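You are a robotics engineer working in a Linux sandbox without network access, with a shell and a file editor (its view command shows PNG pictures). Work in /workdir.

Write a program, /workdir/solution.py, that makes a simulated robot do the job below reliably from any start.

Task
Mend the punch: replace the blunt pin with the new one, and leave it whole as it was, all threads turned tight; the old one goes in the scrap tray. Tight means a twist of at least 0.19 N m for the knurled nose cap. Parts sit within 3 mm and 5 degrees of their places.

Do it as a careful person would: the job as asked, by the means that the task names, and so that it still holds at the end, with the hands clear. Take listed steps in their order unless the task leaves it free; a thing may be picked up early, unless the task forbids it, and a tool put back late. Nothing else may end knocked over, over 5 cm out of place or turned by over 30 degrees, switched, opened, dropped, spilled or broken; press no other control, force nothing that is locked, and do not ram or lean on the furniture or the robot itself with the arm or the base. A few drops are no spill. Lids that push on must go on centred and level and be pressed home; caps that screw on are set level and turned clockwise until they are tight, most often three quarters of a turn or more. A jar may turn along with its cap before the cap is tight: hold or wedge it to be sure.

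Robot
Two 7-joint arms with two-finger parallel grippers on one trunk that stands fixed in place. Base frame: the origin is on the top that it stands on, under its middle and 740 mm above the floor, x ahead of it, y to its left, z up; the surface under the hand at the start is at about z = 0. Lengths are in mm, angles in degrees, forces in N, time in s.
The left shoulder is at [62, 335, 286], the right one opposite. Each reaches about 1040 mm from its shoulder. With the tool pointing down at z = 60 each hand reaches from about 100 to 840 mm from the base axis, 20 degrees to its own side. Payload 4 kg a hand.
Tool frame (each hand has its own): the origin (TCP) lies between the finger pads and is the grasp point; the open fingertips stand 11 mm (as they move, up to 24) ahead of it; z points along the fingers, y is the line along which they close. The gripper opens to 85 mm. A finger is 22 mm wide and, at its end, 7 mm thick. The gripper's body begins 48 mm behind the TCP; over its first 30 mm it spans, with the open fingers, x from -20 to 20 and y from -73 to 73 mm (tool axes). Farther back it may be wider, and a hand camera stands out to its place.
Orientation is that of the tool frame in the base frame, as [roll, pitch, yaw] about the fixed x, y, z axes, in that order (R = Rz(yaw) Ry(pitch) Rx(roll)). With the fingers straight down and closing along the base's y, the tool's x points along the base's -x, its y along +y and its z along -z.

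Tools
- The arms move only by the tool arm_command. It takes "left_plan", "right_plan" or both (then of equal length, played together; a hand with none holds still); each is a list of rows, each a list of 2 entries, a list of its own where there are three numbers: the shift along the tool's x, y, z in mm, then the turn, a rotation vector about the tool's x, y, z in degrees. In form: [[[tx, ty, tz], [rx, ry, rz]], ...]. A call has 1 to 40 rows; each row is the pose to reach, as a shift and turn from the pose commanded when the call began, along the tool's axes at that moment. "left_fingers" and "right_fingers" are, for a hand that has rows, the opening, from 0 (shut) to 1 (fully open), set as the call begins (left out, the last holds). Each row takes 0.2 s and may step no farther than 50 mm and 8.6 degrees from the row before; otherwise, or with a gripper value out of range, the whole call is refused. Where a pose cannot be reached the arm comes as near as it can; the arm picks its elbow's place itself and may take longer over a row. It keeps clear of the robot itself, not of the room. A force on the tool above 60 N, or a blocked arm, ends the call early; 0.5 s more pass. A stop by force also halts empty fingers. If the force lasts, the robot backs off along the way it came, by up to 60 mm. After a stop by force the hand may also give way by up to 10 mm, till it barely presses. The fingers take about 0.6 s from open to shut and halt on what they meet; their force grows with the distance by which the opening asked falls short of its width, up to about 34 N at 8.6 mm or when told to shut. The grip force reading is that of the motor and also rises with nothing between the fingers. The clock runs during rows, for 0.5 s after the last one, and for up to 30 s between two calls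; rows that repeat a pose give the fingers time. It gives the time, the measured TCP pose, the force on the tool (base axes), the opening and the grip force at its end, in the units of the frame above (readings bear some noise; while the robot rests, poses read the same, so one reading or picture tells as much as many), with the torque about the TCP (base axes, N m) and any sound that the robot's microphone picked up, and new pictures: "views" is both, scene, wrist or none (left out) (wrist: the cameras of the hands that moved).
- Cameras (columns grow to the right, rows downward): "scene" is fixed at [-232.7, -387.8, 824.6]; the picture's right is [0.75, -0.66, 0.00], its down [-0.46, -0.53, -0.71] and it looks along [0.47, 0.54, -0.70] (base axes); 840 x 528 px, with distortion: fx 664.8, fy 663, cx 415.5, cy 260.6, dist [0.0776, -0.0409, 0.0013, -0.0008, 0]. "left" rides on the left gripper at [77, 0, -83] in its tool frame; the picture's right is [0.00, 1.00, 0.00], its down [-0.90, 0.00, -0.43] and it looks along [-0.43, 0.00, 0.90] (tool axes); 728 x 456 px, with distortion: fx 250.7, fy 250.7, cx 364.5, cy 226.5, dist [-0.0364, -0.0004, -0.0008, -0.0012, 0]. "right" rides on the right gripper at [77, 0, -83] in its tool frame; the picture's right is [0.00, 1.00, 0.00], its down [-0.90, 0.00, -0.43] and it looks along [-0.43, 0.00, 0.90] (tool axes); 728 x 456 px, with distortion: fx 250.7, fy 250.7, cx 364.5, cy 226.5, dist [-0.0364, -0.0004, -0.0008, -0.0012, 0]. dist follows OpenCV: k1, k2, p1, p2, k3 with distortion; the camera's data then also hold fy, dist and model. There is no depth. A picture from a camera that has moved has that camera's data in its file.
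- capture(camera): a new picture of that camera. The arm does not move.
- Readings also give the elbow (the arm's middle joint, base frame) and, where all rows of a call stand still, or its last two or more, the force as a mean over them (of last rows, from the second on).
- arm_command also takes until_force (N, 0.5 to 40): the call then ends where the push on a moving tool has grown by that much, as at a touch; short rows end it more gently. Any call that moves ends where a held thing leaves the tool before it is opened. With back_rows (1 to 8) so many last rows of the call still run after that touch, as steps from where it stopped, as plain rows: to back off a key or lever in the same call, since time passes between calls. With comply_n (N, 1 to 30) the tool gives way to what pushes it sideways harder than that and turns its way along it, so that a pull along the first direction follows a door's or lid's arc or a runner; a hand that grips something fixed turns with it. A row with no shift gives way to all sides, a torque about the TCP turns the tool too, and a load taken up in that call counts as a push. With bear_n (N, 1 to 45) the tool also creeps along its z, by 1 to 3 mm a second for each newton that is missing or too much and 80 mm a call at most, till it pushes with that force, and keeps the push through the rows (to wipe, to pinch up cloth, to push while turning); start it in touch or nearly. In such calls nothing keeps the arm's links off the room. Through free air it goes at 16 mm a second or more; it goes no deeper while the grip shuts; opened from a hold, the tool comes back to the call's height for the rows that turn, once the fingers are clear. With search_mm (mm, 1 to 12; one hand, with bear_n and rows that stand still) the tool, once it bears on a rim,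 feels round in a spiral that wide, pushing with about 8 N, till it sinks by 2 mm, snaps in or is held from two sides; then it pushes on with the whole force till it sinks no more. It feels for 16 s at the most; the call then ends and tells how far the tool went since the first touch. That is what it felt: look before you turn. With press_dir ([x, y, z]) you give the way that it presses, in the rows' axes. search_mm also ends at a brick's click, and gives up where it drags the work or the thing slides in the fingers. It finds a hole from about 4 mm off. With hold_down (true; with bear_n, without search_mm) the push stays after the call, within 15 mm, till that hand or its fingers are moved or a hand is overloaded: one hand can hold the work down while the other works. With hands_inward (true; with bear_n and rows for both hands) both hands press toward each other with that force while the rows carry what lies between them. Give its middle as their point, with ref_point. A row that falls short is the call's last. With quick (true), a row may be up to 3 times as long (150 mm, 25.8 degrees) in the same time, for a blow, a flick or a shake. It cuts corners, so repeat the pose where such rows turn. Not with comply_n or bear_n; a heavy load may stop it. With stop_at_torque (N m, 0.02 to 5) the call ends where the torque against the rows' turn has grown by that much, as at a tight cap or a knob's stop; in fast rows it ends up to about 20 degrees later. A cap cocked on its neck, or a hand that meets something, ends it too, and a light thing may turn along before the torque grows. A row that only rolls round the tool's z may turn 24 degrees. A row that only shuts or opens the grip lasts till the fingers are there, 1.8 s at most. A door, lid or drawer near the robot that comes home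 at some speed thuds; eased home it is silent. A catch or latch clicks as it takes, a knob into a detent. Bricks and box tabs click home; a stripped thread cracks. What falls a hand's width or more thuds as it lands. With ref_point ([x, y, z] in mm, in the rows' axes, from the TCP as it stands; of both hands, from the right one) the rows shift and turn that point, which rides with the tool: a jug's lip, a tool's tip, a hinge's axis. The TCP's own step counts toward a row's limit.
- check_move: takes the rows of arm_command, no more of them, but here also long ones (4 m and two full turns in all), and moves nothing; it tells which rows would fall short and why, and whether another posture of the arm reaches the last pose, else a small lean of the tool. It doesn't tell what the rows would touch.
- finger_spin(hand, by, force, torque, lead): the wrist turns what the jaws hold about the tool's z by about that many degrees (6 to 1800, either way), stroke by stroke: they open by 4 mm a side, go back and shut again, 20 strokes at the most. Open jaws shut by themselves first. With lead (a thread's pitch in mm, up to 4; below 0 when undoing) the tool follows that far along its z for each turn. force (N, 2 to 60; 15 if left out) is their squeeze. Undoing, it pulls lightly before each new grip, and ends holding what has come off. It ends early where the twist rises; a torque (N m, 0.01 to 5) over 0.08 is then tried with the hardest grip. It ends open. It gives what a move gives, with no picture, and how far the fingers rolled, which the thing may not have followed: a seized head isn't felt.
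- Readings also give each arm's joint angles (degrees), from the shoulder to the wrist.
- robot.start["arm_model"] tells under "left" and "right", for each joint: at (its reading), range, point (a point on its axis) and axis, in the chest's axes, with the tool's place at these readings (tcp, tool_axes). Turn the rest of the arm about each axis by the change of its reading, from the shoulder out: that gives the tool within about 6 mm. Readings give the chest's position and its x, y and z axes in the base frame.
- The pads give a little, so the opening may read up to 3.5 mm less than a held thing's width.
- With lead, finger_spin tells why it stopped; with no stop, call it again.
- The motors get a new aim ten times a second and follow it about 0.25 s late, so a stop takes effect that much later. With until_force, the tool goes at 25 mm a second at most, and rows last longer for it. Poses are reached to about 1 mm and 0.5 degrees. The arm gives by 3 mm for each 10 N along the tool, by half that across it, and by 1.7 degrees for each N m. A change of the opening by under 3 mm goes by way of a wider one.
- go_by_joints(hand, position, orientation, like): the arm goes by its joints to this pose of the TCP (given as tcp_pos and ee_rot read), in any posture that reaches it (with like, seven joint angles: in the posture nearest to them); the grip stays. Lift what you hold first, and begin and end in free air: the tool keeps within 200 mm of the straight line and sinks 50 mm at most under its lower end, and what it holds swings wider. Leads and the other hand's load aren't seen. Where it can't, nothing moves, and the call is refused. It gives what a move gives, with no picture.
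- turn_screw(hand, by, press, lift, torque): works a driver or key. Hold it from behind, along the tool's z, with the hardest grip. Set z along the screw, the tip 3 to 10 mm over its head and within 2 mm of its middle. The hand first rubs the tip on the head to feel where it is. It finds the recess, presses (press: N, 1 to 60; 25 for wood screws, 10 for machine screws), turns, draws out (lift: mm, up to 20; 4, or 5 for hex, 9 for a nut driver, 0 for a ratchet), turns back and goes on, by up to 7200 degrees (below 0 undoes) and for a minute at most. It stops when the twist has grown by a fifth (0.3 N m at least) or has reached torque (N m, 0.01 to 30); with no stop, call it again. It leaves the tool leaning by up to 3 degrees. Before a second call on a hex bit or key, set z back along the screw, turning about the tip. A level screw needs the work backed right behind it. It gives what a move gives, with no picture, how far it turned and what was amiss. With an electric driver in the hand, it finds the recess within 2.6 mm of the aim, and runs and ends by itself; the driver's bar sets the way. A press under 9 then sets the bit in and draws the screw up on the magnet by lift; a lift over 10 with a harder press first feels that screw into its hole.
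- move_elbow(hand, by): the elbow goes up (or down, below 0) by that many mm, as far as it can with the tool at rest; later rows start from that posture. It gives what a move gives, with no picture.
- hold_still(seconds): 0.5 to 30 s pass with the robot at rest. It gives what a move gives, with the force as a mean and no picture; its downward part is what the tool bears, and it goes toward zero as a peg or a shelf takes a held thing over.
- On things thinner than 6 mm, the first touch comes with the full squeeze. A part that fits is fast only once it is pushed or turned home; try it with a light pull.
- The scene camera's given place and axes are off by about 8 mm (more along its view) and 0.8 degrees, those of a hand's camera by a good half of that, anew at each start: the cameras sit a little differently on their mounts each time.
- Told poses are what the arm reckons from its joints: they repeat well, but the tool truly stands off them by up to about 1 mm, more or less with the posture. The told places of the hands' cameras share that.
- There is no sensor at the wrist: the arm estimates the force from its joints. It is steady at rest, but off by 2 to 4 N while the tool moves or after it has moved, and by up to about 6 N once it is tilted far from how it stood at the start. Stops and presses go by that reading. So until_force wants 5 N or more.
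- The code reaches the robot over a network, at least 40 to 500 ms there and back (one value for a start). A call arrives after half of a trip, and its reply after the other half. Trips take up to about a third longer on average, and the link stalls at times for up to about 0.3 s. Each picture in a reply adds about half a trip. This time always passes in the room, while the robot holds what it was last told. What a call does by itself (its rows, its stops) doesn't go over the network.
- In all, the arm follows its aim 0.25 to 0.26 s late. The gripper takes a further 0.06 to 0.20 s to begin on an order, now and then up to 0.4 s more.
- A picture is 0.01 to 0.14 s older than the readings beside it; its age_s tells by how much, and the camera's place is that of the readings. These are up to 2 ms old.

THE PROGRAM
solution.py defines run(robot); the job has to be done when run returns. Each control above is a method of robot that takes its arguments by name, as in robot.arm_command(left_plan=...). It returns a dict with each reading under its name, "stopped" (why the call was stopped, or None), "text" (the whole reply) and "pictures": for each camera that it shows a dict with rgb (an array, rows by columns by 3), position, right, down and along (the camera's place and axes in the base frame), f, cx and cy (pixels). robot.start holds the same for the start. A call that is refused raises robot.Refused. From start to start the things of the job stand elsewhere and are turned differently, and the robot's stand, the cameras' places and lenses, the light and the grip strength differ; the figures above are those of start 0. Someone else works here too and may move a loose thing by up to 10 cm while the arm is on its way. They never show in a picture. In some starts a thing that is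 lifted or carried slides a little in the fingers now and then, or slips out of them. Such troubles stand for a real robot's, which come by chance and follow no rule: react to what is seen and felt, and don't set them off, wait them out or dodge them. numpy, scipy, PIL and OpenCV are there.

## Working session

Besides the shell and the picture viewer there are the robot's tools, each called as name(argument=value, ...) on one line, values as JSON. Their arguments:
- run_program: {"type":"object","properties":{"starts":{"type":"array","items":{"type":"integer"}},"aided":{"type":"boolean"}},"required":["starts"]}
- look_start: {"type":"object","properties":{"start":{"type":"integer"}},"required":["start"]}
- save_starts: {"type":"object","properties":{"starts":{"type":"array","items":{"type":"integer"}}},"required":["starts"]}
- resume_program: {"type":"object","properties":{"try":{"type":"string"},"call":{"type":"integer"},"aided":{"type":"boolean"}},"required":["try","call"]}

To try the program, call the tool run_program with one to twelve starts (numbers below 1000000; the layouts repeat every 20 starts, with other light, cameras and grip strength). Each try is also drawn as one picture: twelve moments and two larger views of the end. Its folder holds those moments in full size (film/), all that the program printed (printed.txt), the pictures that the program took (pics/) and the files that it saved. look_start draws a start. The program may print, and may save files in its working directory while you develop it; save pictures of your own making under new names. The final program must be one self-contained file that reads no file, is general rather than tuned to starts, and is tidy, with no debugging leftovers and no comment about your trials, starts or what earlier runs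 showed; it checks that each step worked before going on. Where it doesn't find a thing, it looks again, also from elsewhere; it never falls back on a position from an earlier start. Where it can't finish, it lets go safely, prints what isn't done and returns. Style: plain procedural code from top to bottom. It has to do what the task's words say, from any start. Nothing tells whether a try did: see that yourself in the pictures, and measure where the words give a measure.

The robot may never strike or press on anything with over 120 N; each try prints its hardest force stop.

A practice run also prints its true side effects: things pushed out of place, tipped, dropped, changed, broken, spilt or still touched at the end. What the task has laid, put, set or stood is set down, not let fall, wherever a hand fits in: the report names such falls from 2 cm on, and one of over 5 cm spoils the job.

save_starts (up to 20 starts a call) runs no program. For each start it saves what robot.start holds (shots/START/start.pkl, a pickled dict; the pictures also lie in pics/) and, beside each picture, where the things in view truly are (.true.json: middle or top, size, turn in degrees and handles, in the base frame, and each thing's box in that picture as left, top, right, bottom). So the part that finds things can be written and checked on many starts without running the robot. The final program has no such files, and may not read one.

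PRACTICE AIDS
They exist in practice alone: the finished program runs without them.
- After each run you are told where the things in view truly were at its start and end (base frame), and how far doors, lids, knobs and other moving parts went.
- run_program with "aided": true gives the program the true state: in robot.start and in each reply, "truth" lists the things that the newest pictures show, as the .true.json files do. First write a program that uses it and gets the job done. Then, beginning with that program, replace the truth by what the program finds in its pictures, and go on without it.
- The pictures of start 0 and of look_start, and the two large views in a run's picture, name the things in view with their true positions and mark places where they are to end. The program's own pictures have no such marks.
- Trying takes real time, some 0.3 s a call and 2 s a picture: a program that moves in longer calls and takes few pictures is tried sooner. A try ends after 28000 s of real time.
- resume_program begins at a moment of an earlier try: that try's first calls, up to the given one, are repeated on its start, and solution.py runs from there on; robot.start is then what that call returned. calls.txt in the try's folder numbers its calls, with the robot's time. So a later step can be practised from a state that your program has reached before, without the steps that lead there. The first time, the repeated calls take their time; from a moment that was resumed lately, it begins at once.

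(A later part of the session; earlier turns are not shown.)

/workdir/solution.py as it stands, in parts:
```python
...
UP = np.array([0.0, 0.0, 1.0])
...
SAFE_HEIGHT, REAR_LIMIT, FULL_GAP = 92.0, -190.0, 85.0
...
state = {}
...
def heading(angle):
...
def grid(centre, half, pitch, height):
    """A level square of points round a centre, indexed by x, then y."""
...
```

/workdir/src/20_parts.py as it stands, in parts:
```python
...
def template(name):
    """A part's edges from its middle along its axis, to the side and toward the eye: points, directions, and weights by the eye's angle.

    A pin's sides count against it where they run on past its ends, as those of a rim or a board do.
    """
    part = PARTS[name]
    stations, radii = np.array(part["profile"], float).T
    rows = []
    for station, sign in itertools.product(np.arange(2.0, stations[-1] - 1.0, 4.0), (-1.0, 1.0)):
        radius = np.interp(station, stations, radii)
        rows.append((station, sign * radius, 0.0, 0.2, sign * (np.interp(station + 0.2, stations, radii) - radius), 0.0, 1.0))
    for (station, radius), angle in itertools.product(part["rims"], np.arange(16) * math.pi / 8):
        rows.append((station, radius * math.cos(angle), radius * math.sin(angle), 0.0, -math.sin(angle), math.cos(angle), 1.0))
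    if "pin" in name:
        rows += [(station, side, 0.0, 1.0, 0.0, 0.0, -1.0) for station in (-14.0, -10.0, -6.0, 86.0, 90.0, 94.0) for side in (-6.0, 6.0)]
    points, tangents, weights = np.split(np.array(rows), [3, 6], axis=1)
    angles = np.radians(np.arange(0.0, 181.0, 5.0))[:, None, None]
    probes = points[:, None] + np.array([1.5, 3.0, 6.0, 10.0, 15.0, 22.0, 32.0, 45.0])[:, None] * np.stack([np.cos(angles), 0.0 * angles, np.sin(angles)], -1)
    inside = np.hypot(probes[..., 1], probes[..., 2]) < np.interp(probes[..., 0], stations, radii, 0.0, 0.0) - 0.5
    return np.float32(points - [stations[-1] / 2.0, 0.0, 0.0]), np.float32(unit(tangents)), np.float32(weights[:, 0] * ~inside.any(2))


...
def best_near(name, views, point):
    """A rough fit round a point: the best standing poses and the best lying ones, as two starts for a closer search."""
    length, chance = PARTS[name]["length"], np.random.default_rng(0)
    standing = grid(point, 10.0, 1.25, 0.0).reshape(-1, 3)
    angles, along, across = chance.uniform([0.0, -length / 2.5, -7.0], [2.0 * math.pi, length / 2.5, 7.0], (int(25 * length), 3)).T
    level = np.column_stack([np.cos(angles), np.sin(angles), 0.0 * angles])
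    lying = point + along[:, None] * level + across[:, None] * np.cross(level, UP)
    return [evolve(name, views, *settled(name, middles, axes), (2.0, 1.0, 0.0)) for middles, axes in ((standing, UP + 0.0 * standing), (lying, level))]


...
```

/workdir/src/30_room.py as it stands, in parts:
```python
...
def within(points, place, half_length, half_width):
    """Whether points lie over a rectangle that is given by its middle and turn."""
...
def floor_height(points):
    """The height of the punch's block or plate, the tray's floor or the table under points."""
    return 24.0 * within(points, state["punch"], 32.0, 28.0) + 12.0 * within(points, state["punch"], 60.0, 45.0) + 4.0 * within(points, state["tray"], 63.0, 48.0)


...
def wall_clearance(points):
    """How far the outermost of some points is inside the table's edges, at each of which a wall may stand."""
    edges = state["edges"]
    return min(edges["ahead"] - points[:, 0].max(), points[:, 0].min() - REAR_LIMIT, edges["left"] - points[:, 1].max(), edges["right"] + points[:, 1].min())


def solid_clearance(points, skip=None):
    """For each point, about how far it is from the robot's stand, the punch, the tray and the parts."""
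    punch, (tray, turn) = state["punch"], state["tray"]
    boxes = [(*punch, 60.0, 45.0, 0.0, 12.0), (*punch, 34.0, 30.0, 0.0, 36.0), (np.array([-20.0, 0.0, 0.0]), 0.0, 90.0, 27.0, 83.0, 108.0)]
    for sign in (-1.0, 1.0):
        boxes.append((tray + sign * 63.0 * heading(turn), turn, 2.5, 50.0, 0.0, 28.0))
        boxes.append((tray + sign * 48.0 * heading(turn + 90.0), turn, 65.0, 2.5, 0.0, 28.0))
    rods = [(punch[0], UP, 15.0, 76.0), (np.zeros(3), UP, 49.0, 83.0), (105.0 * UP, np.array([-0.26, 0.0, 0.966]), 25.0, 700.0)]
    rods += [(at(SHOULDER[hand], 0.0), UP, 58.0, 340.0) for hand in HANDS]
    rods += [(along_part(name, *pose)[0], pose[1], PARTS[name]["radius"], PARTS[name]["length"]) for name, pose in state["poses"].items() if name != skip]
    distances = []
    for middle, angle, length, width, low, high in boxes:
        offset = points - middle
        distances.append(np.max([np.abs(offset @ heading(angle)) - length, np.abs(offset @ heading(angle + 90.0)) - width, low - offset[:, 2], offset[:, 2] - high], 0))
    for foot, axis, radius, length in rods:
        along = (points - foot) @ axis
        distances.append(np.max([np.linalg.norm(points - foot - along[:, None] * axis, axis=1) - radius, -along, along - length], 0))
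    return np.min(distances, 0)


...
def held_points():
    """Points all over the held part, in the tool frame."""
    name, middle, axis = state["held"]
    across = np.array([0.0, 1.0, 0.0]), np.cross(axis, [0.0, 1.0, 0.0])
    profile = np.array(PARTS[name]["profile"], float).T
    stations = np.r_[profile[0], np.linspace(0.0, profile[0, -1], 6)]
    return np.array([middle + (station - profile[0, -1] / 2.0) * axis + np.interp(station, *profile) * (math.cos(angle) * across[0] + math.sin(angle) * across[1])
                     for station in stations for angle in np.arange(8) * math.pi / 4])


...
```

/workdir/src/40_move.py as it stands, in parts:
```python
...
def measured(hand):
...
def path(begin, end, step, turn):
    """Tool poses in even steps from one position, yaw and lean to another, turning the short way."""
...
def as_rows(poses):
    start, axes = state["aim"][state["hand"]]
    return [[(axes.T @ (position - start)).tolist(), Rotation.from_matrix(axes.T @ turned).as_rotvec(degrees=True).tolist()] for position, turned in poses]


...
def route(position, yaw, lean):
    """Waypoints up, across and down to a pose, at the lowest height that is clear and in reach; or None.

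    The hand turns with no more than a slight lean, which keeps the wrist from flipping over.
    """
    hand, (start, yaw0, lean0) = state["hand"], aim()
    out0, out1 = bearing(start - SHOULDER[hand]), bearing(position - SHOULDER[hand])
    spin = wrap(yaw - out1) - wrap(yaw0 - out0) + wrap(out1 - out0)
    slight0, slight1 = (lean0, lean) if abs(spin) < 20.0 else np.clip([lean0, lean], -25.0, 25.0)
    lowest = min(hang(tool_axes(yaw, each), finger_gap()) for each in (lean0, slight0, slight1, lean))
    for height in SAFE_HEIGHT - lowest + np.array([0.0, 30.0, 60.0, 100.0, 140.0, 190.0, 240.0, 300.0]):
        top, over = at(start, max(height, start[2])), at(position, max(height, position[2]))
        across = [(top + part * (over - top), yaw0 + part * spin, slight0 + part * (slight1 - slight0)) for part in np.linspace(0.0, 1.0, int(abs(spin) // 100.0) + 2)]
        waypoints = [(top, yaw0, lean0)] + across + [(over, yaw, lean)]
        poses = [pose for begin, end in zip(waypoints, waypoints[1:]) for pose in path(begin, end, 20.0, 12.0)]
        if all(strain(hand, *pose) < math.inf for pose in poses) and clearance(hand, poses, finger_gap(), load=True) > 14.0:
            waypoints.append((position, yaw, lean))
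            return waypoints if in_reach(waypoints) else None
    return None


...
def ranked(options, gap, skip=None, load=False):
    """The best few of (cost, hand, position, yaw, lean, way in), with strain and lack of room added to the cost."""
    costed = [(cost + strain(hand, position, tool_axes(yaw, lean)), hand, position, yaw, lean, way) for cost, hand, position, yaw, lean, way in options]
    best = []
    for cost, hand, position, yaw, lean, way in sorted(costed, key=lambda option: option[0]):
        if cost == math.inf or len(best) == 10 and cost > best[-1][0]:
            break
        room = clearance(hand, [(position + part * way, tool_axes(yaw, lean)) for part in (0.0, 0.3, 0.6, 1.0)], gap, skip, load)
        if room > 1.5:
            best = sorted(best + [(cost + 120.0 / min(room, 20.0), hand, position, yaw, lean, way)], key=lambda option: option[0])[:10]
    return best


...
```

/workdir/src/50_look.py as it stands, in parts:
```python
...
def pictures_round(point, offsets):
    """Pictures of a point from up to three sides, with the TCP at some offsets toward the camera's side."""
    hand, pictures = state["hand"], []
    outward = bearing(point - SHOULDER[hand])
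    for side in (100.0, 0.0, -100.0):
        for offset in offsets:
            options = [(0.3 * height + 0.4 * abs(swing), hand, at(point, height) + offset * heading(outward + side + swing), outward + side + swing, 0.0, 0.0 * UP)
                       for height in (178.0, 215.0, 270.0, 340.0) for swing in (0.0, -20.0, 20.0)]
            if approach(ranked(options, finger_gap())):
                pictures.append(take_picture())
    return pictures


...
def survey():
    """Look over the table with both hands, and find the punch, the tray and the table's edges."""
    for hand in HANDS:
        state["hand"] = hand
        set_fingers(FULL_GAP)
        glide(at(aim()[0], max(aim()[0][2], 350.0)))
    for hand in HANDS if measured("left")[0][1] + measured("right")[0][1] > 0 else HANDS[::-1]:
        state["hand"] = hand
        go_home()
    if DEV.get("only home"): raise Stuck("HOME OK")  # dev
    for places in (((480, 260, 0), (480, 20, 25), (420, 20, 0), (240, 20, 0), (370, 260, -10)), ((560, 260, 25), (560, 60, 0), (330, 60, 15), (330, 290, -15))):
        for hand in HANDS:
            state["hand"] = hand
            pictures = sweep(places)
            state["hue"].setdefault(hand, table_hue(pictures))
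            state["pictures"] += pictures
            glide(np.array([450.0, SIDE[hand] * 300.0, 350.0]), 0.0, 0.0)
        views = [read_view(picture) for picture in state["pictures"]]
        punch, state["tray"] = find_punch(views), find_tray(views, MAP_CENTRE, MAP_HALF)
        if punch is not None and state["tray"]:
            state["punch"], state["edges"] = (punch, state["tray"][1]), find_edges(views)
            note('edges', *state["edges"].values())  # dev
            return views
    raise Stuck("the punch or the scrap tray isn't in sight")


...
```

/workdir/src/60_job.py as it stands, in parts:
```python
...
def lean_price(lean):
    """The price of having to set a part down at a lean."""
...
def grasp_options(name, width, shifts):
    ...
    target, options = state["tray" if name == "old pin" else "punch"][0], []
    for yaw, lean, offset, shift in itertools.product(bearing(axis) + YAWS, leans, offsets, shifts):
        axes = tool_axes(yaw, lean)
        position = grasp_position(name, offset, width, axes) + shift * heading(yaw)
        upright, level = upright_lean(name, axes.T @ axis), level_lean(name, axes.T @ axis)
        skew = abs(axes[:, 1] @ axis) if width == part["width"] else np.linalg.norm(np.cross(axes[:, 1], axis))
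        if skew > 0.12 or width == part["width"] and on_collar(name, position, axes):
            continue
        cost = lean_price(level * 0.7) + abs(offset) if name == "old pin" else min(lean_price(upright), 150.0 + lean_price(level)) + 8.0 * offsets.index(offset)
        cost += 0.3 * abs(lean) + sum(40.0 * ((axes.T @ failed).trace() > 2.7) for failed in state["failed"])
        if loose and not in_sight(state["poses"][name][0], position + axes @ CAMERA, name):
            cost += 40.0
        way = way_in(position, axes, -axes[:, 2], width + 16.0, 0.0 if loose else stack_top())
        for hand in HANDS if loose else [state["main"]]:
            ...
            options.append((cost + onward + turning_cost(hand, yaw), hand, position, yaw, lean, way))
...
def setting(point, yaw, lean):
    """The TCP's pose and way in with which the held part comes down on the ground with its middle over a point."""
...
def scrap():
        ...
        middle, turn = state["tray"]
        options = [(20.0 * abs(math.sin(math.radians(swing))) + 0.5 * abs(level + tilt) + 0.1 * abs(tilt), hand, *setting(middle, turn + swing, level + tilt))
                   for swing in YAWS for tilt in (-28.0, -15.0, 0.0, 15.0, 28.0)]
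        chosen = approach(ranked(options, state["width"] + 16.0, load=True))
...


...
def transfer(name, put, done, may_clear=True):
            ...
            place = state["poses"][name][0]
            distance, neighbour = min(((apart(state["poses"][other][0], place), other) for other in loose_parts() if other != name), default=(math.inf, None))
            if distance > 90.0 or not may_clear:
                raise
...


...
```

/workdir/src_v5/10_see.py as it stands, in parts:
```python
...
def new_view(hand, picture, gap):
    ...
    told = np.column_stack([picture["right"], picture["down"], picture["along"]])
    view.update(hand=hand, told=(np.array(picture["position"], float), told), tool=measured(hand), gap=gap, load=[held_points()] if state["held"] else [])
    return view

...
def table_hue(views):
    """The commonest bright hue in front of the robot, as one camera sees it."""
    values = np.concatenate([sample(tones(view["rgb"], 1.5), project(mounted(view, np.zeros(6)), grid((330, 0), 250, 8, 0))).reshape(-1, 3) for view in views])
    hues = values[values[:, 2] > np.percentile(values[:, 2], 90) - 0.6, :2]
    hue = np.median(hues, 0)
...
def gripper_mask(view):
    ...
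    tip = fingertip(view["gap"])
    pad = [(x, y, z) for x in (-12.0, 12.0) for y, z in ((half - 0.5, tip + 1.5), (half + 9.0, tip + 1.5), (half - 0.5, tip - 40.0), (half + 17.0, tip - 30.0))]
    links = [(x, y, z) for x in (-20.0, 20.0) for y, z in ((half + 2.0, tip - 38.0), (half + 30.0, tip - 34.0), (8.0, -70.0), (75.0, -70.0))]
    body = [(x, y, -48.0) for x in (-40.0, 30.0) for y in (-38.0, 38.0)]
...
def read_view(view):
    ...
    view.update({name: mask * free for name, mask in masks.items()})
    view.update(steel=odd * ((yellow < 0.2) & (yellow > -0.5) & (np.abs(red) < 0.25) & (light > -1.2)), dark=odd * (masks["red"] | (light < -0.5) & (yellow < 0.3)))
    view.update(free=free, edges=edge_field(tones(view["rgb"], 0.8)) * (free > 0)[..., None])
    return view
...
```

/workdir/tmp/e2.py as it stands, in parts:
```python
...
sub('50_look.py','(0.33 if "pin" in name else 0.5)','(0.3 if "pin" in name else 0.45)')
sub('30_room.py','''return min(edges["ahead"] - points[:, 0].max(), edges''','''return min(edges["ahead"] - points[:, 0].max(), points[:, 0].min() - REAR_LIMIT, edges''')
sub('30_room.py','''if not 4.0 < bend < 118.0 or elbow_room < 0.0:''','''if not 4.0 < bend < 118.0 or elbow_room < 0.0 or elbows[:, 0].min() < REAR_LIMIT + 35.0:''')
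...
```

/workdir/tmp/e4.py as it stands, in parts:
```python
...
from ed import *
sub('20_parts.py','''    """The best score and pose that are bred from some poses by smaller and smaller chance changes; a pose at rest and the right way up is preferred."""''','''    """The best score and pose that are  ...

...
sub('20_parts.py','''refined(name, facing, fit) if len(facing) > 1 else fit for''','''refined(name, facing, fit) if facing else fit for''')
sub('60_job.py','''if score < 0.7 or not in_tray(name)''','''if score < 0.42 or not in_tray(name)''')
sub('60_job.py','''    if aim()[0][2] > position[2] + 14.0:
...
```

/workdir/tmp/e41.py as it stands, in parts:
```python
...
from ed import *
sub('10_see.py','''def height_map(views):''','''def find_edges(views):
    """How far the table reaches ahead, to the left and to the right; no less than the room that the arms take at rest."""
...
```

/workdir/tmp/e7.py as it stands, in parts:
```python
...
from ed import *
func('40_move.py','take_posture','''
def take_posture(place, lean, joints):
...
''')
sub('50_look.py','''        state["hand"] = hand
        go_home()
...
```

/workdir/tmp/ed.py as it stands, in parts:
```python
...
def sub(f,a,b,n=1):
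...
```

```bash
cd /workdir && python - <<'E'
import sys; sys.path.insert(0,'tmp')
from ed import *
sub('10_see.py','''tool=measured(hand), gap=gap, load=[held_points()] if state["held"] else [])''','''tool=measured(hand), gap=gap,
                load=[held_points()] if state["held"] else [])''')
sub('10_see.py','''grid((330, 0), 250, 8, 0))).reshape(-1, 3) for view in views])''','''grid((330, 0), 250, 8, 0))).reshape(-1, 3)
                             for view in views])''')
sub('10_see.py','''    pad = [(x, y, z) for x in (-12.0, 12.0) for y, z in''','''    pad = [(x, y, z) for x in (-12.0, 12.0)
           for y, z in''')
sub('10_see.py','''(light > -1.2)), dark=odd''','''(light > -1.2)),
                dark=odd''')
sub('20_parts.py','''    probes = points[:, None] + np.array([1.5, 3.0, 6.0, 10.0, 15.0, 22.0, 32.0, 45.0])[:, None] * np.stack([np.cos(angles), 0.0 * angles, np.sin(angles)], -1)''',
'''    probes = (points[:, None] + np.array([1.5, 3.0, 6.0, 10.0, 15.0, 22.0, 32.0, 45.0])[:, None]
              * np.stack([np.cos(angles), 0.0 * angles, np.sin(angles)], -1))''')
sub('20_parts.py','''(2.0, 1.0, 0.0)) for middles, axes in ((standing''','''(2.0, 1.0, 0.0))
            for middles, axes in ((standing''')
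sub('30_room.py','''    return 24.0 * within(points, state["punch"], 32.0, 28.0) + 12.0 * within(points, state["punch"], 60.0, 45.0) + 4.0 * within(points, state["tray"], 63.0, 48.0)''',
'''    return (24.0 * within(points, state["punch"], 32.0, 28.0) + 12.0 * within(points, state["punch"], 60.0, 45.0)
            + 4.0 * within(points, state["tray"], 63.0, 48.0))''')
sub('30_room.py','''- REAR_LIMIT, edges["left"]''','''- REAR_LIMIT,
               edges["left"]''')
sub('30_room.py','''PARTS[name]["length"]) for name, pose in state["poses"].items() if name != skip]''','''PARTS[name]["length"])
             for name, pose in state["poses"].items() if name != skip]''')
sub('30_room.py','''- width, low - offset[:, 2]''','''- width,
                                 low - offset[:, 2]''')
sub('30_room.py','''* axis + np.interp(station, *profile) * (math.cos(angle)''','''* axis
                     + np.interp(station, *profile) * (math.cos(angle)''')
sub('40_move.py','''.as_rotvec(degrees=True).tolist()] for position, turned in poses]''','''.as_rotvec(degrees=True).tolist()]
            for position, turned in poses]''')
sub('40_move.py','''(slight1 - slight0)) for part in np.linspace''','''(slight1 - slight0))
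                  for part in np.linspace''')
sub('40_move.py','''lean, way) for cost, hand, position, yaw, lean, way in options]''','''lean, way)
              for cost, hand, position, yaw, lean, way in options]''')
sub('50_look.py','''heading(outward + side + swing), outward + side + swing, 0.0, 0.0 * UP)
                       for height''','''heading(outward + side + swing),
                        outward + side + swing, 0.0, 0.0 * UP) for height''')
sub('50_look.py','''(370, 260, -10)), ((560, 260, 25)''','''(370, 260, -10)),
                   ((560, 260, 25)''')
sub('60_job.py','''        cost = lean_price(level * 0.7) + abs(offset) if name == "old pin" else min(lean_price(upright), 150.0 + lean_price(level)) + 8.0 * offsets.index(offset)''',
'''        cost = (lean_price(level * 0.7) + abs(offset) if name == "old pin"
                else min(lean_price(upright), 150.0 + lean_price(level)) + 8.0 * offsets.index(offset))''')
sub('60_job.py','''+ 0.1 * abs(tilt), hand, *setting(middle, turn + swing, level + tilt))
                   for swing''','''+ 0.1 * abs(tilt), hand,
                    *setting(middle, turn + swing, level + tilt)) for swing''')
sub('60_job.py','''if other != name), default=(math.inf, None))''','''if other != name),
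                                      default=(math.inf, None))''')
E
sed -i 's/^open(.\/workdir\/solution.py.,.w.).write(src)/open("\/workdir\/solution.py","w").write(src.rstrip("\\n")+"\\n")/' build.py; cat build.py
python build.py final; python - <<'E'
import ast
a=ast.dump(ast.parse(open('/workdir/solution.py').read())); b=ast.dump(ast.parse(open('/workdir/tmp/final_041.py').read())); print('same AST', a==b)
print(max(len(l) for l in open('/workdir/solution.py')))
E
cp solution.py tmp/final_041.py; md5sum solution.py; tail -25 solution.py
```

```text
import glob,sys
src=''.join(open(f).read() for f in sorted(glob.glob('/workdir/src/[0-9]*.py')))
if 'final' in sys.argv:
    src=''.join(l for l in src.splitlines(True) if not l.rstrip().endswith('# dev'))
else:
    src+=open('/workdir/src/dev.py').read()
open("/workdir/solution.py","w").write(src.rstrip("\n")+"\n")
compile(src,'solution.py','exec'); print(len(src.splitlines()),'lines')
1548 lines
same AST True
149
64b65a9aa5ad689d8a45b9929f8af645  solution.py
        pass
    if state["held"]:
        state["held"] = None
        feel_to(at(aim()[0], 25.0))
    set_fingers(60.0)
    move(at(aim()[0], max(aim()[0][2], 300.0)))


def run(robot):
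    state.clear()
    state.update(robot=robot, reply=robot.start, hand="left", held=None, failed=[], pictures=[], poses={}, hue={}, mount={})
    state.update({"aim": {hand: measured(hand) for hand in HANDS}, "punch by": {}})
    steps = [("find the punch, the tray and the new pin", prepare)]
    steps += [("take the %s off" % name, functools.partial(transfer, name, set_aside, off_punch)) for name in ("cap", "bush", "spring")]
    steps += [("scrap the old pin", functools.partial(transfer, "old pin", scrap, in_tray))]
    steps += [("fit the %s" % name, functools.partial(transfer, name, fit, on_seat)) for name in ("new pin", "spring", "bush", "cap")]
    steps += [("tighten the cap", screw_cap_on)]
    for number, (label, step) in enumerate(steps):
        try:
            step()
        except (Stuck, robot.Refused) as trouble:
            print("Stopped: %s. Not done: %s." % (trouble, "; ".join(label for label, _ in steps[number:])))
            return give_up()
    glide(at(aim()[0], 260.0))
    print("The punch is mended and the old pin is in the scrap tray.")
```

run_program(starts=[110,111,112,113,114,115,116,117,118,119], aided=false)

```text
start 110: the program ran to its end; ended at 492 s after 273 calls; force stops 0; side effects: none; picture: runs/041_start110/film.png
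truly, at the start (base frame, mm): new pin middle [227.0, -87.0, 40.0], turned -170.0 degrees; knurled nose cap middle [153.0, -70.0, 94.0], turned -90.0 degrees; blunt pin middle [153.0, -70.0, 97.0], turned -90.0 degrees; scrap tray top [178.0, -310.0, 4.0], turned -90.0 degrees; marking punch leaflet middle [514.0, 45.0, 133.0], turned -93.0 degrees; scrap tray middle [178.0, -310.0, 14.0], turned -90.0 degrees
truly, at the end (base frame, mm): new pin middle [153.0, -70.0, 97.0], turned -169.0 degrees; knurled nose cap middle [153.0, -70.0, 94.0], turned 68.0 degrees; blunt pin middle [186.0, -312.0, 13.0], turned 134.0 degrees; scrap tray top [178.0, -310.0, 4.0], turned -90.0 degrees; scrap tray middle [178.0, -310.0, 14.0], turned -90.0 degrees; marking punch leaflet middle [514.0, 45.0, 133.0], turned -93.0 degrees
The punch is mended and the old pin is in the scrap tray.

start 111: the program ran to its end; ended at 627 s after 303 calls; force stops 0; side effects: none; picture: runs/041_start111/film.png
truly, at the start (base frame, mm): new pin middle [482.0, -3.0, 40.0], turned -97.0 degrees; knurled nose cap middle [470.0, -97.0, 94.0], turned 0.0 degrees; blunt pin middle [470.0, -97.0, 97.0], turned 0.0 degrees; scrap tray top [710.0, -72.0, 4.0], turned 0.0 degrees; marking punch leaflet middle [452.0, 187.0, 133.0], turned -8.0 degrees; scrap tray middle [710.0, -72.0, 14.0], turned 0.0 degrees
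truly, at the end (base frame, mm): new pin middle [470.0, -97.0, 97.0], turned -100.0 degrees; knurled nose cap middle [470.0, -97.0, 94.0], turned 73.0 degrees; blunt pin middle [703.0, -70.0, 13.0], turned 92.0 degrees; scrap tray top [710.0, -72.0, 4.0], turned 0.0 degrees; marking punch leaflet middle [452.0, 187.0, 133.0], turned -8.0 degrees; scrap tray middle [710.0, -72.0, 14.0], turned 0.0 degrees
The punch is mended and the old pin is in the scrap tray.

start 112: the program ran to its end; ended at 513 s after 277 calls; force stops 0; side effects: none; picture: runs/041_start112/film.png
truly, at the start (base frame, mm): new pin middle [82.0, -20.0, 40.0], turned 161.0 degrees; knurled nose cap middle [203.0, 30.0, 94.0], turned -90.0 degrees; blunt pin middle [203.0, 30.0, 97.0], turned -90.0 degrees; scrap tray top [228.0, -210.0, 4.0], turned -90.0 degrees; marking punch leaflet middle [534.0, -21.0, 133.0], turned -92.0 degrees; scrap tray middle [228.0, -210.0, 14.0], turned -90.0 degrees
truly, at the end (base frame, mm): new pin middle [203.0, 30.0, 97.0], turned 162.0 degrees; knurled nose cap middle [203.0, 30.0, 94.0], turned -101.0 degrees; blunt pin middle [228.0, -215.0, 13.0], turned -5.0 degrees; scrap tray top [228.0, -210.0, 4.0], turned -90.0 degrees; scrap tray middle [228.0, -210.0, 14.0], turned -90.0 degrees; marking punch leaflet middle [534.0, -21.0, 133.0], turned -92.0 degrees
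The punch is mended and the old pin is in the scrap tray.

start 113: the program ran to its end; ended at 717 s after 414 calls; force stops 0; side effects: none; picture: runs/041_start113/film.png
truly, at the start (base frame, mm): new pin middle [215.0, 133.0, 40.0], turned 166.0 degrees; knurled nose cap middle [203.0, 30.0, 94.0], turned -90.0 degrees; blunt pin middle [203.0, 30.0, 97.0], turned -90.0 degrees; scrap tray top [228.0, -210.0, 4.0], turned -90.0 degrees; marking punch leaflet middle [506.0, -81.0, 133.0], turned -84.0 degrees; scrap tray middle [228.0, -210.0, 14.0], turned -90.0 degrees
truly, at the end (base frame, mm): new pin middle [203.0, 30.0, 97.0], turned 166.0 degrees; green die spring middle [203.0, 29.0, 91.0], turned -171.0 degrees; bronze guide bush middle [202.0, 30.0, 110.0], turned 42.0 degrees; knurled nose cap middle [203.0, 30.0, 94.0], turned -105.0 degrees; blunt pin middle [223.0, -208.0, 13.0], turned -170.0 degrees; scrap tray top [228.0, -210.0, 4.0], turned -90.0 degrees; scrap tray middle [228.0, -210.0, 14.0], turned -90.0 degrees; marking punch leaflet middle [506.0, -81.0, 133.0], turned -84.0 degrees
The punch is mended and the old pin is in the scrap tray.

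start 114: the program ran to its end; ended at 1440 s after 979 calls; force stops 0; side effects: none; picture: runs/041_start114/film.png
truly, at the start (base frame, mm): new pin middle [115.0, 26.0, 40.0], turned -36.0 degrees; knurled nose cap middle [203.0, 30.0, 94.0], turned -90.0 degrees; blunt pin middle [203.0, 30.0, 97.0], turned -90.0 degrees; scrap tray top [228.0, -210.0, 4.0], turned -90.0 degrees; marking punch leaflet middle [576.0, 49.0, 133.0], turned -79.0 degrees; scrap tray middle [228.0, -210.0, 14.0], turned -90.0 degrees
truly, at the end (base frame, mm): new pin middle [54.0, 31.0, 9.0], turned -100.0 degrees; green die spring middle [354.0, 156.0, 11.0], turned -90.0 degrees; bronze guide bush middle [204.0, 180.0, 8.0], turned -90.0 degrees; knurled nose cap middle [331.0, 28.0, 29.0], turned -98.0 degrees; blunt pin middle [219.0, -208.0, 13.0], turned -1.0 degrees; scrap tray top [228.0, -212.0, 4.0], turned -90.0 degrees; scrap tray middle [228.0, -212.0, 14.0], turned -90.0 degrees; marking punch leaflet middle [576.0, 49.0, 133.0], turned -79.0 degrees
Stopped: the new pin isn't in sight. Not done: fit the new pin; fit the spring; fit the bush; fit the cap; tighten the cap.

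start 115: the program ran to its end; ended at 592 s after 276 calls; force stops 0; side effects: none; picture: runs/041_start115/film.png
truly, at the start (base frame, mm): new pin middle [208.0, 136.0, 40.0], turned -63.0 degrees; knurled nose cap middle [253.0, -20.0, 94.0], turned -90.0 degrees; blunt pin middle [253.0, -20.0, 97.0], turned -90.0 degrees; scrap tray top [278.0, -260.0, 4.0], turned -90.0 degrees; marking punch leaflet middle [581.0, 3.0, 133.0], turned -93.0 degrees; scrap tray middle [278.0, -260.0, 14.0], turned -90.0 degrees
truly, at the end (base frame, mm): new pin middle [253.0, -20.0, 97.0], turned -41.0 degrees; knurled nose cap middle [253.0, -20.0, 94.0], turned 58.0 degrees; blunt pin middle [280.0, -258.0, 13.0], turned -7.0 degrees; scrap tray top [278.0, -260.0, 4.0], turned -90.0 degrees; scrap tray middle [278.0, -260.0, 14.0], turned -90.0 degrees; marking punch leaflet middle [581.0, 3.0, 133.0], turned -93.0 degrees
The punch is mended and the old pin is in the scrap tray.

start 116: the program ran to its end; ended at 583 s after 312 calls; force stops 0; side effects: none; picture: runs/041_start116/film.png
truly, at the start (base frame, mm): new pin middle [269.0, 168.0, 40.0], turned -120.0 degrees; knurled nose cap middle [203.0, 80.0, 94.0], turned -90.0 degrees; blunt pin middle [203.0, 80.0, 97.0], turned -90.0 degrees; scrap tray top [228.0, -160.0, 4.0], turned -90.0 degrees; marking punch leaflet middle [467.0, -39.0, 133.0], turned -99.0 degrees; scrap tray middle [228.0, -160.0, 14.0], turned -90.0 degrees
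truly, at the end (base frame, mm): new pin middle [203.0, 80.0, 97.0], turned -120.0 degrees; knurled nose cap middle [203.0, 80.0, 94.0], turned 89.0 degrees; blunt pin middle [213.0, -155.0, 13.0], turned -8.0 degrees; scrap tray top [228.0, -160.0, 4.0], turned -90.0 degrees; marking punch leaflet middle [467.0, -39.0, 133.0], turned -99.0 degrees; scrap tray middle [228.0, -160.0, 14.0], turned -90.0 degrees
The punch is mended and the old pin is in the scrap tray.

start 117: the program ran to its end; ended at 562 s after 307 calls; force stops 0; side effects: none; picture: runs/041_start117/film.png
truly, at the start (base frame, mm): new pin middle [237.0, -1.0, 40.0], turned -128.0 degrees; knurled nose cap middle [253.0, -70.0, 94.0], turned -90.0 degrees; blunt pin middle [253.0, -70.0, 97.0], turned -90.0 degrees; scrap tray top [278.0, -310.0, 4.0], turned -90.0 degrees; marking punch leaflet middle [568.0, -26.0, 133.0], turned -75.0 degrees; scrap tray middle [278.0, -310.0, 14.0], turned -90.0 degrees
truly, at the end (base frame, mm): new pin middle [253.0, -70.0, 97.0], turned -122.0 degrees; knurled nose cap middle [253.0, -70.0, 94.0], turned 3.0 degrees; blunt pin middle [280.0, -308.0, 13.0], turned 3.0 degrees; scrap tray top [278.0, -311.0, 4.0], turned -90.0 degrees; scrap tray middle [278.0, -311.0, 14.0], turned -90.0 degrees; marking punch leaflet middle [568.0, -26.0, 133.0], turned -75.0 degrees
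The punch is mended and the old pin is in the scrap tray.

start 118: the program ran to its end; ended at 562 s after 291 calls; force stops 0; side effects: none; picture: runs/041_start118/film.png
truly, at the start (base frame, mm): new pin middle [244.0, 145.0, 40.0], turned 154.0 degrees; knurled nose cap middle [203.0, 30.0, 94.0], turned -90.0 degrees; blunt pin middle [203.0, 30.0, 97.0], turned -90.0 degrees; scrap tray top [228.0, -210.0, 4.0], turned -90.0 degrees; marking punch leaflet middle [490.0, 60.0, 133.0], turned -101.0 degrees; scrap tray middle [228.0, -210.0, 14.0], turned -90.0 degrees
truly, at the end (base frame, mm): new pin middle [203.0, 30.0, 97.0], turned 154.0 degrees; knurled nose cap middle [203.0, 30.0, 94.0], turned -85.0 degrees; blunt pin middle [239.0, -205.0, 13.0], turned 178.0 degrees; scrap tray top [228.0, -210.0, 4.0], turned -90.0 degrees; marking punch leaflet middle [490.0, 60.0, 133.0], turned -101.0 degrees; scrap tray middle [228.0, -210.0, 14.0], turned -90.0 degrees
The punch is mended and the old pin is in the scrap tray.

start 119: the program ran to its end; ended at 678 s after 380 calls; force stops 0; side effects: none; picture: runs/041_start119/film.png
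truly, at the start (base frame, mm): new pin middle [222.0, 234.0, 9.0], turned -129.0 degrees; knurled nose cap middle [203.0, -70.0, 94.0], turned -90.0 degrees; blunt pin middle [203.0, -70.0, 97.0], turned -90.0 degrees; scrap tray top [228.0, -310.0, 4.0], turned -90.0 degrees; marking punch leaflet middle [551.0, -209.0, 133.0], turned -81.0 degrees; scrap tray middle [228.0, -310.0, 14.0], turned -90.0 degrees
truly, at the end (base frame, mm): new pin middle [203.0, -70.0, 97.0], turned -162.0 degrees; knurled nose cap middle [203.0, -70.0, 94.0], turned 83.0 degrees; blunt pin middle [220.0, -307.0, 13.0], turned -13.0 degrees; scrap tray top [228.0, -310.0, 4.0], turned -90.0 degrees; scrap tray middle [228.0, -310.0, 14.0], turned -90.0 degrees; marking punch leaflet middle [551.0, -209.0, 133.0], turned -81.0 degrees
The punch is mended and the old pin is in the scrap tray.
```

View /workdir/runs/041_start114/film.png

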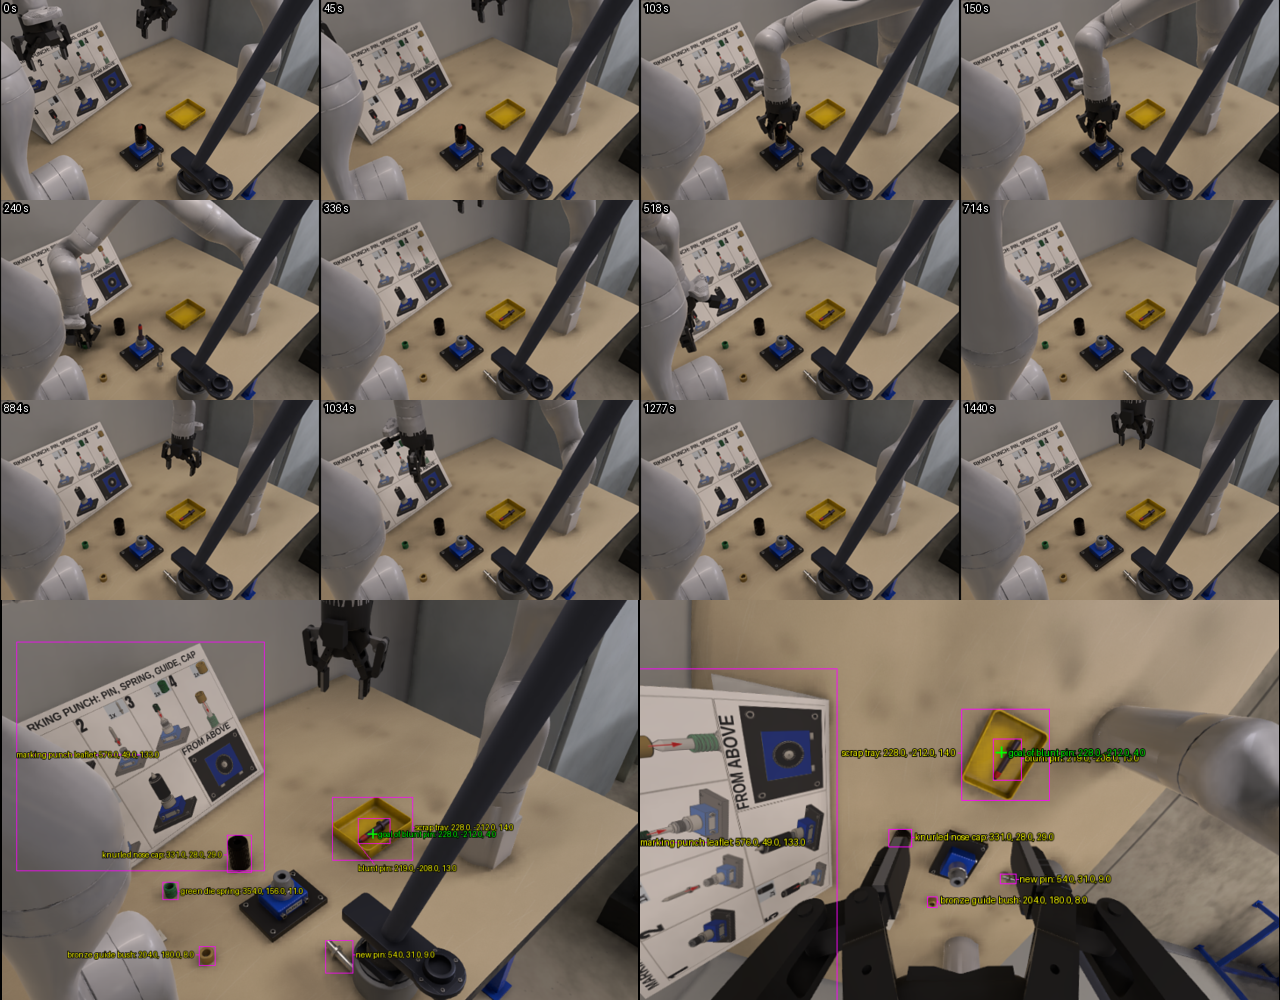

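```bash
cd /workdir/runs/041_start114 && ls; ls pics | wc -l; cat printed.txt; head -c 1500 calls.txt; echo; grep -n -i 'stop\|left the\|thud' calls.txt | head -30
```

```text
calls.txt
film
film.png
pics
printed.txt
solution.py
322
Stopped: the new pin isn't in sight. Not done: fit the new pin; fit the spring; fit the bush; fit the cap; tighten the cap.
1 1.2 s arm_command
2 2.2 s arm_command
3 3.6 s arm_command
4 4.8 s arm_command
5 13.4 s go_by_joints
6 22.2 s go_by_joints
7 23.1 s arm_command
8 23.3 s capture
9 25.5 s arm_command
10 25.7 s capture
11 27.3 s arm_command
12 27.6 s capture
13 29.7 s arm_command
14 30.0 s capture
15 32.6 s arm_command
16 32.8 s capture
17 34.3 s arm_command
18 35.2 s arm_command
19 35.4 s capture
20 37.8 s arm_command
21 38.0 s capture
22 39.8 s arm_command
23 40.0 s capture
24 42.2 s arm_command
25 42.5 s capture
26 45.0 s arm_command
27 45.2 s capture
28 46.9 s arm_command
29 50.9 s go_by_joints
30 51.5 s check_move
31 54.6 s arm_command
32 57.7 s arm_command
33 58.0 s capture
34 58.4 s check_move
35 59.5 s arm_command
36 59.8 s capture
37 60.1 s check_move
38 63.6 s arm_command
39 63.8 s capture
40 64.1 s check_move
41 65.2 s arm_command
42 65.5 s capture
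43 65.8 s check_move
44 67.9 s arm_command
45 70.1 s arm_command
46 70.3 s capture
47 70.6 s check_move
48 71.8 s arm_command
49 72.0 s capture
50 78.5 s check_move
51 79.8 s arm_command
52 81.5 s arm_command
53 82.4 s arm_command
54 86.1 s arm_command
55 90.8 s arm_command
56 94.9 s arm_command
57 98.6 s arm_command
58 103.0 s arm_command
59 106.7 s arm_command
60 111.1 s arm_command
61 114.8 s arm_command
62 119.0 s arm_command
63 122.7 s arm_command
64 126.9 s arm_command
65 130.6 s arm_command
66 134.6 s arm_command
67 138.4 s arm_command
68 142.3 s arm_command
69 146.1 s arm_command
70 150.3 s arm_command
71 154.0 s arm_command
72 15
```

```bash
cd /workdir/runs/041_start114 && awk '$2>235 && $2<345' calls.txt | tr '\n' ';' ; echo; ls pics | head -70 | tr '\n' ' '; ls film; python - <<'E'
import json,glob
for f in sorted(glob.glob('pics/*.json'))[15:36]:
    d=json.load(open(f)); print(f, {k:d[k] for k in d if k in('position','clock','time','age_s')})
E
```

```text
116 237.5 s arm_command;117 240.2 s arm_command;118 241.5 s hold_still;119 243.3 s arm_command;120 245.0 s arm_command;121 245.2 s capture;122 245.7 s check_move;123 246.6 s arm_command;124 248.6 s arm_command;125 250.1 s arm_command;126 251.0 s arm_command;127 255.4 s arm_command;128 256.9 s arm_command;129 260.6 s arm_command;130 261.3 s check_move;131 262.3 s arm_command;132 263.5 s arm_command;133 266.6 s arm_command;134 269.5 s arm_command;135 272.4 s arm_command;136 273.5 s arm_command;137 273.8 s capture;138 278.5 s arm_command;139 281.1 s arm_command;140 282.5 s hold_still;141 284.0 s arm_command;142 285.5 s arm_command;143 285.7 s capture;144 286.5 s check_move;145 287.4 s arm_command;146 290.7 s arm_command;147 291.6 s arm_command;148 293.1 s arm_command;149 293.3 s capture;150 294.5 s arm_command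;151 298.2 s arm_command;152 299.8 s arm_command;153 300.9 s arm_command;154 302.6 s arm_command;155 302.9 s check_move;156 303.9 s arm_command;157 305.2 s arm_command;158 307.1 s arm_command;159 307.3 s check_move;160 310.5 s arm_command;161 313.7 s arm_command;162 313.9 s capture;163 314.3 s check_move;164 317.8 s arm_command;165 318.0 s capture;166 318.4 s check_move;167 320.5 s arm_command;168 322.6 s arm_command;169 322.8 s capture;170 326.2 s check_move;171 326.4 s check_move;172 326.7 s check_move;173 326.9 s check_move;174 327.2 s check_move;175 327.5 s check_move;176 327.7 s check_move;177 328.8 s arm_command;178 330.4 s arm_command;179 335.7 s go_by_joints;180 336.0 s check_move;181 336.3 s check_move;182 336.7 s check_move;183 339.8 s arm_command;184 343.0 s arm_command;185 343.9 s arm_command;186 344.2 s capture;187 344.8 s check_move;
000_left.json 000_left.png 000_right.json 000_right.png 000_scene.json 000_scene.png 010_left.json 010_left.png 012_left.json 012_left.png 015_left.json 015_left.png 017_left.json 017_left.png 020_left.json 020_left.png 023_right.json 023_right.png 026_right.json 026_right.png 028_right.json 028_right.png 030_right.json 030_right.png 033_right.json 033_right.png 041_right.json 041_right.png 044_right.json 044_right.png 048_right.json 048_right.png 051_right.json 051_right.png 056_right.json 056_right.png 059_right.json 059_right.png 099_right.json 099_right.png 1005_right.json 1005_right.png 1009_right.json 1009_right.png 1013_right.json 1013_right.png 1031_right.json 1031_right.png 1034_right.json 1034_right.png 1038_right.json 1038_right.png 106_right.json 106_right.png 120_right.json 120_right.png 127_right.json 127_right.png 142_right.json 142_right.png 149_right.json 149_right.png 167_right.json 167_right.png 174_right.json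 174_right.png 180_right.json 180_right.png 194_right.json 194_right.png 00_0s.png
01_45s.png
02_103s.png
03_150s.png
04_240s.png
05_336s.png
06_518s.png
07_714s.png
08_884s.png
09_1034s.png
10_1277s.png
11_1440s.png
pics/048_right.json {'position': [217.0, 52.5, 260.6], 'age_s': 0.043}
pics/051_right.json {'position': [239.3, 107.6, 260.8], 'age_s': 0.016}
pics/056_right.json {'position': [228.4, 20.3, 260.9], 'age_s': 0.023}
pics/059_right.json {'position': [278.5, -11.6, 260.8], 'age_s': 0.02}
pics/099_right.json {'position': [276.0, 84.2, 218.0], 'age_s': 0.031}
pics/1005_right.json {'position': [505.7, -201.7, 261.5], 'age_s': 0.03}
pics/1009_right.json {'position': [626.8, -287.2, 260.8], 'age_s': 0.02}
pics/1013_right.json {'position': [520.9, -391.5, 259.8], 'age_s': 0.027}
pics/1031_right.json {'position': [223.6, -107.7, 260.4], 'age_s': 0.028}
pics/1034_right.json {'position': [372.4, -120.9, 260.7], 'age_s': 0.03}
pics/1038_right.json {'position': [332.9, -264.3, 260.9], 'age_s': 0.046}
pics/106_right.json {'position': [276.2, 84.0, 195.0], 'age_s': 0.029}
pics/120_right.json {'position': [150.2, 234.5, 201.6], 'age_s': 0.039}
pics/127_right.json {'position': [149.6, 234.7, 197.5], 'age_s': 0.022}
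pics/142_right.json {'position': [299.9, 209.4, 202.0], 'age_s': 0.018}
pics/149_right.json {'position': [299.3, 210.4, 197.7], 'age_s': 0.028}
pics/167_right.json {'position': [228.5, -227.0, 238.8], 'age_s': 0.029}
pics/174_right.json {'position': [229.1, -197.2, 224.4], 'age_s': 0.03}
pics/180_right.json {'position': [194.2, 24.2, 198.9], 'age_s': 0.042}
pics/194_right.json {'position': [110.0, 47.4, 260.8], 'age_s': 0.04}
pics/198_right.json {'position': [240.8, 118.1, 261.5], 'age_s': 0.036}
```

```bash
cd /workdir/runs/041_start114 && python - <<'E'
from PIL import Image
import glob
fs=sorted(glob.glob('pics/*_right.png'),key=lambda f:int(f.split('/')[1].split('_')[0]))
fs=[f for f in fs if 174<=int(f.split('/')[1].split('_')[0])<=235][:6]
print(fs)
W=Image.new('RGB',(728*2,456*3))
for i,f in enumerate(fs): W.paste(Image.open(f),((i%2)*728,(i//2)*456))
W.save('/workdir/tmp/v.png')
E
```

```text
['pics/174_right.png', 'pics/180_right.png', 'pics/194_right.png', 'pics/198_right.png', 'pics/202_right.png', 'pics/220_right.png']
```

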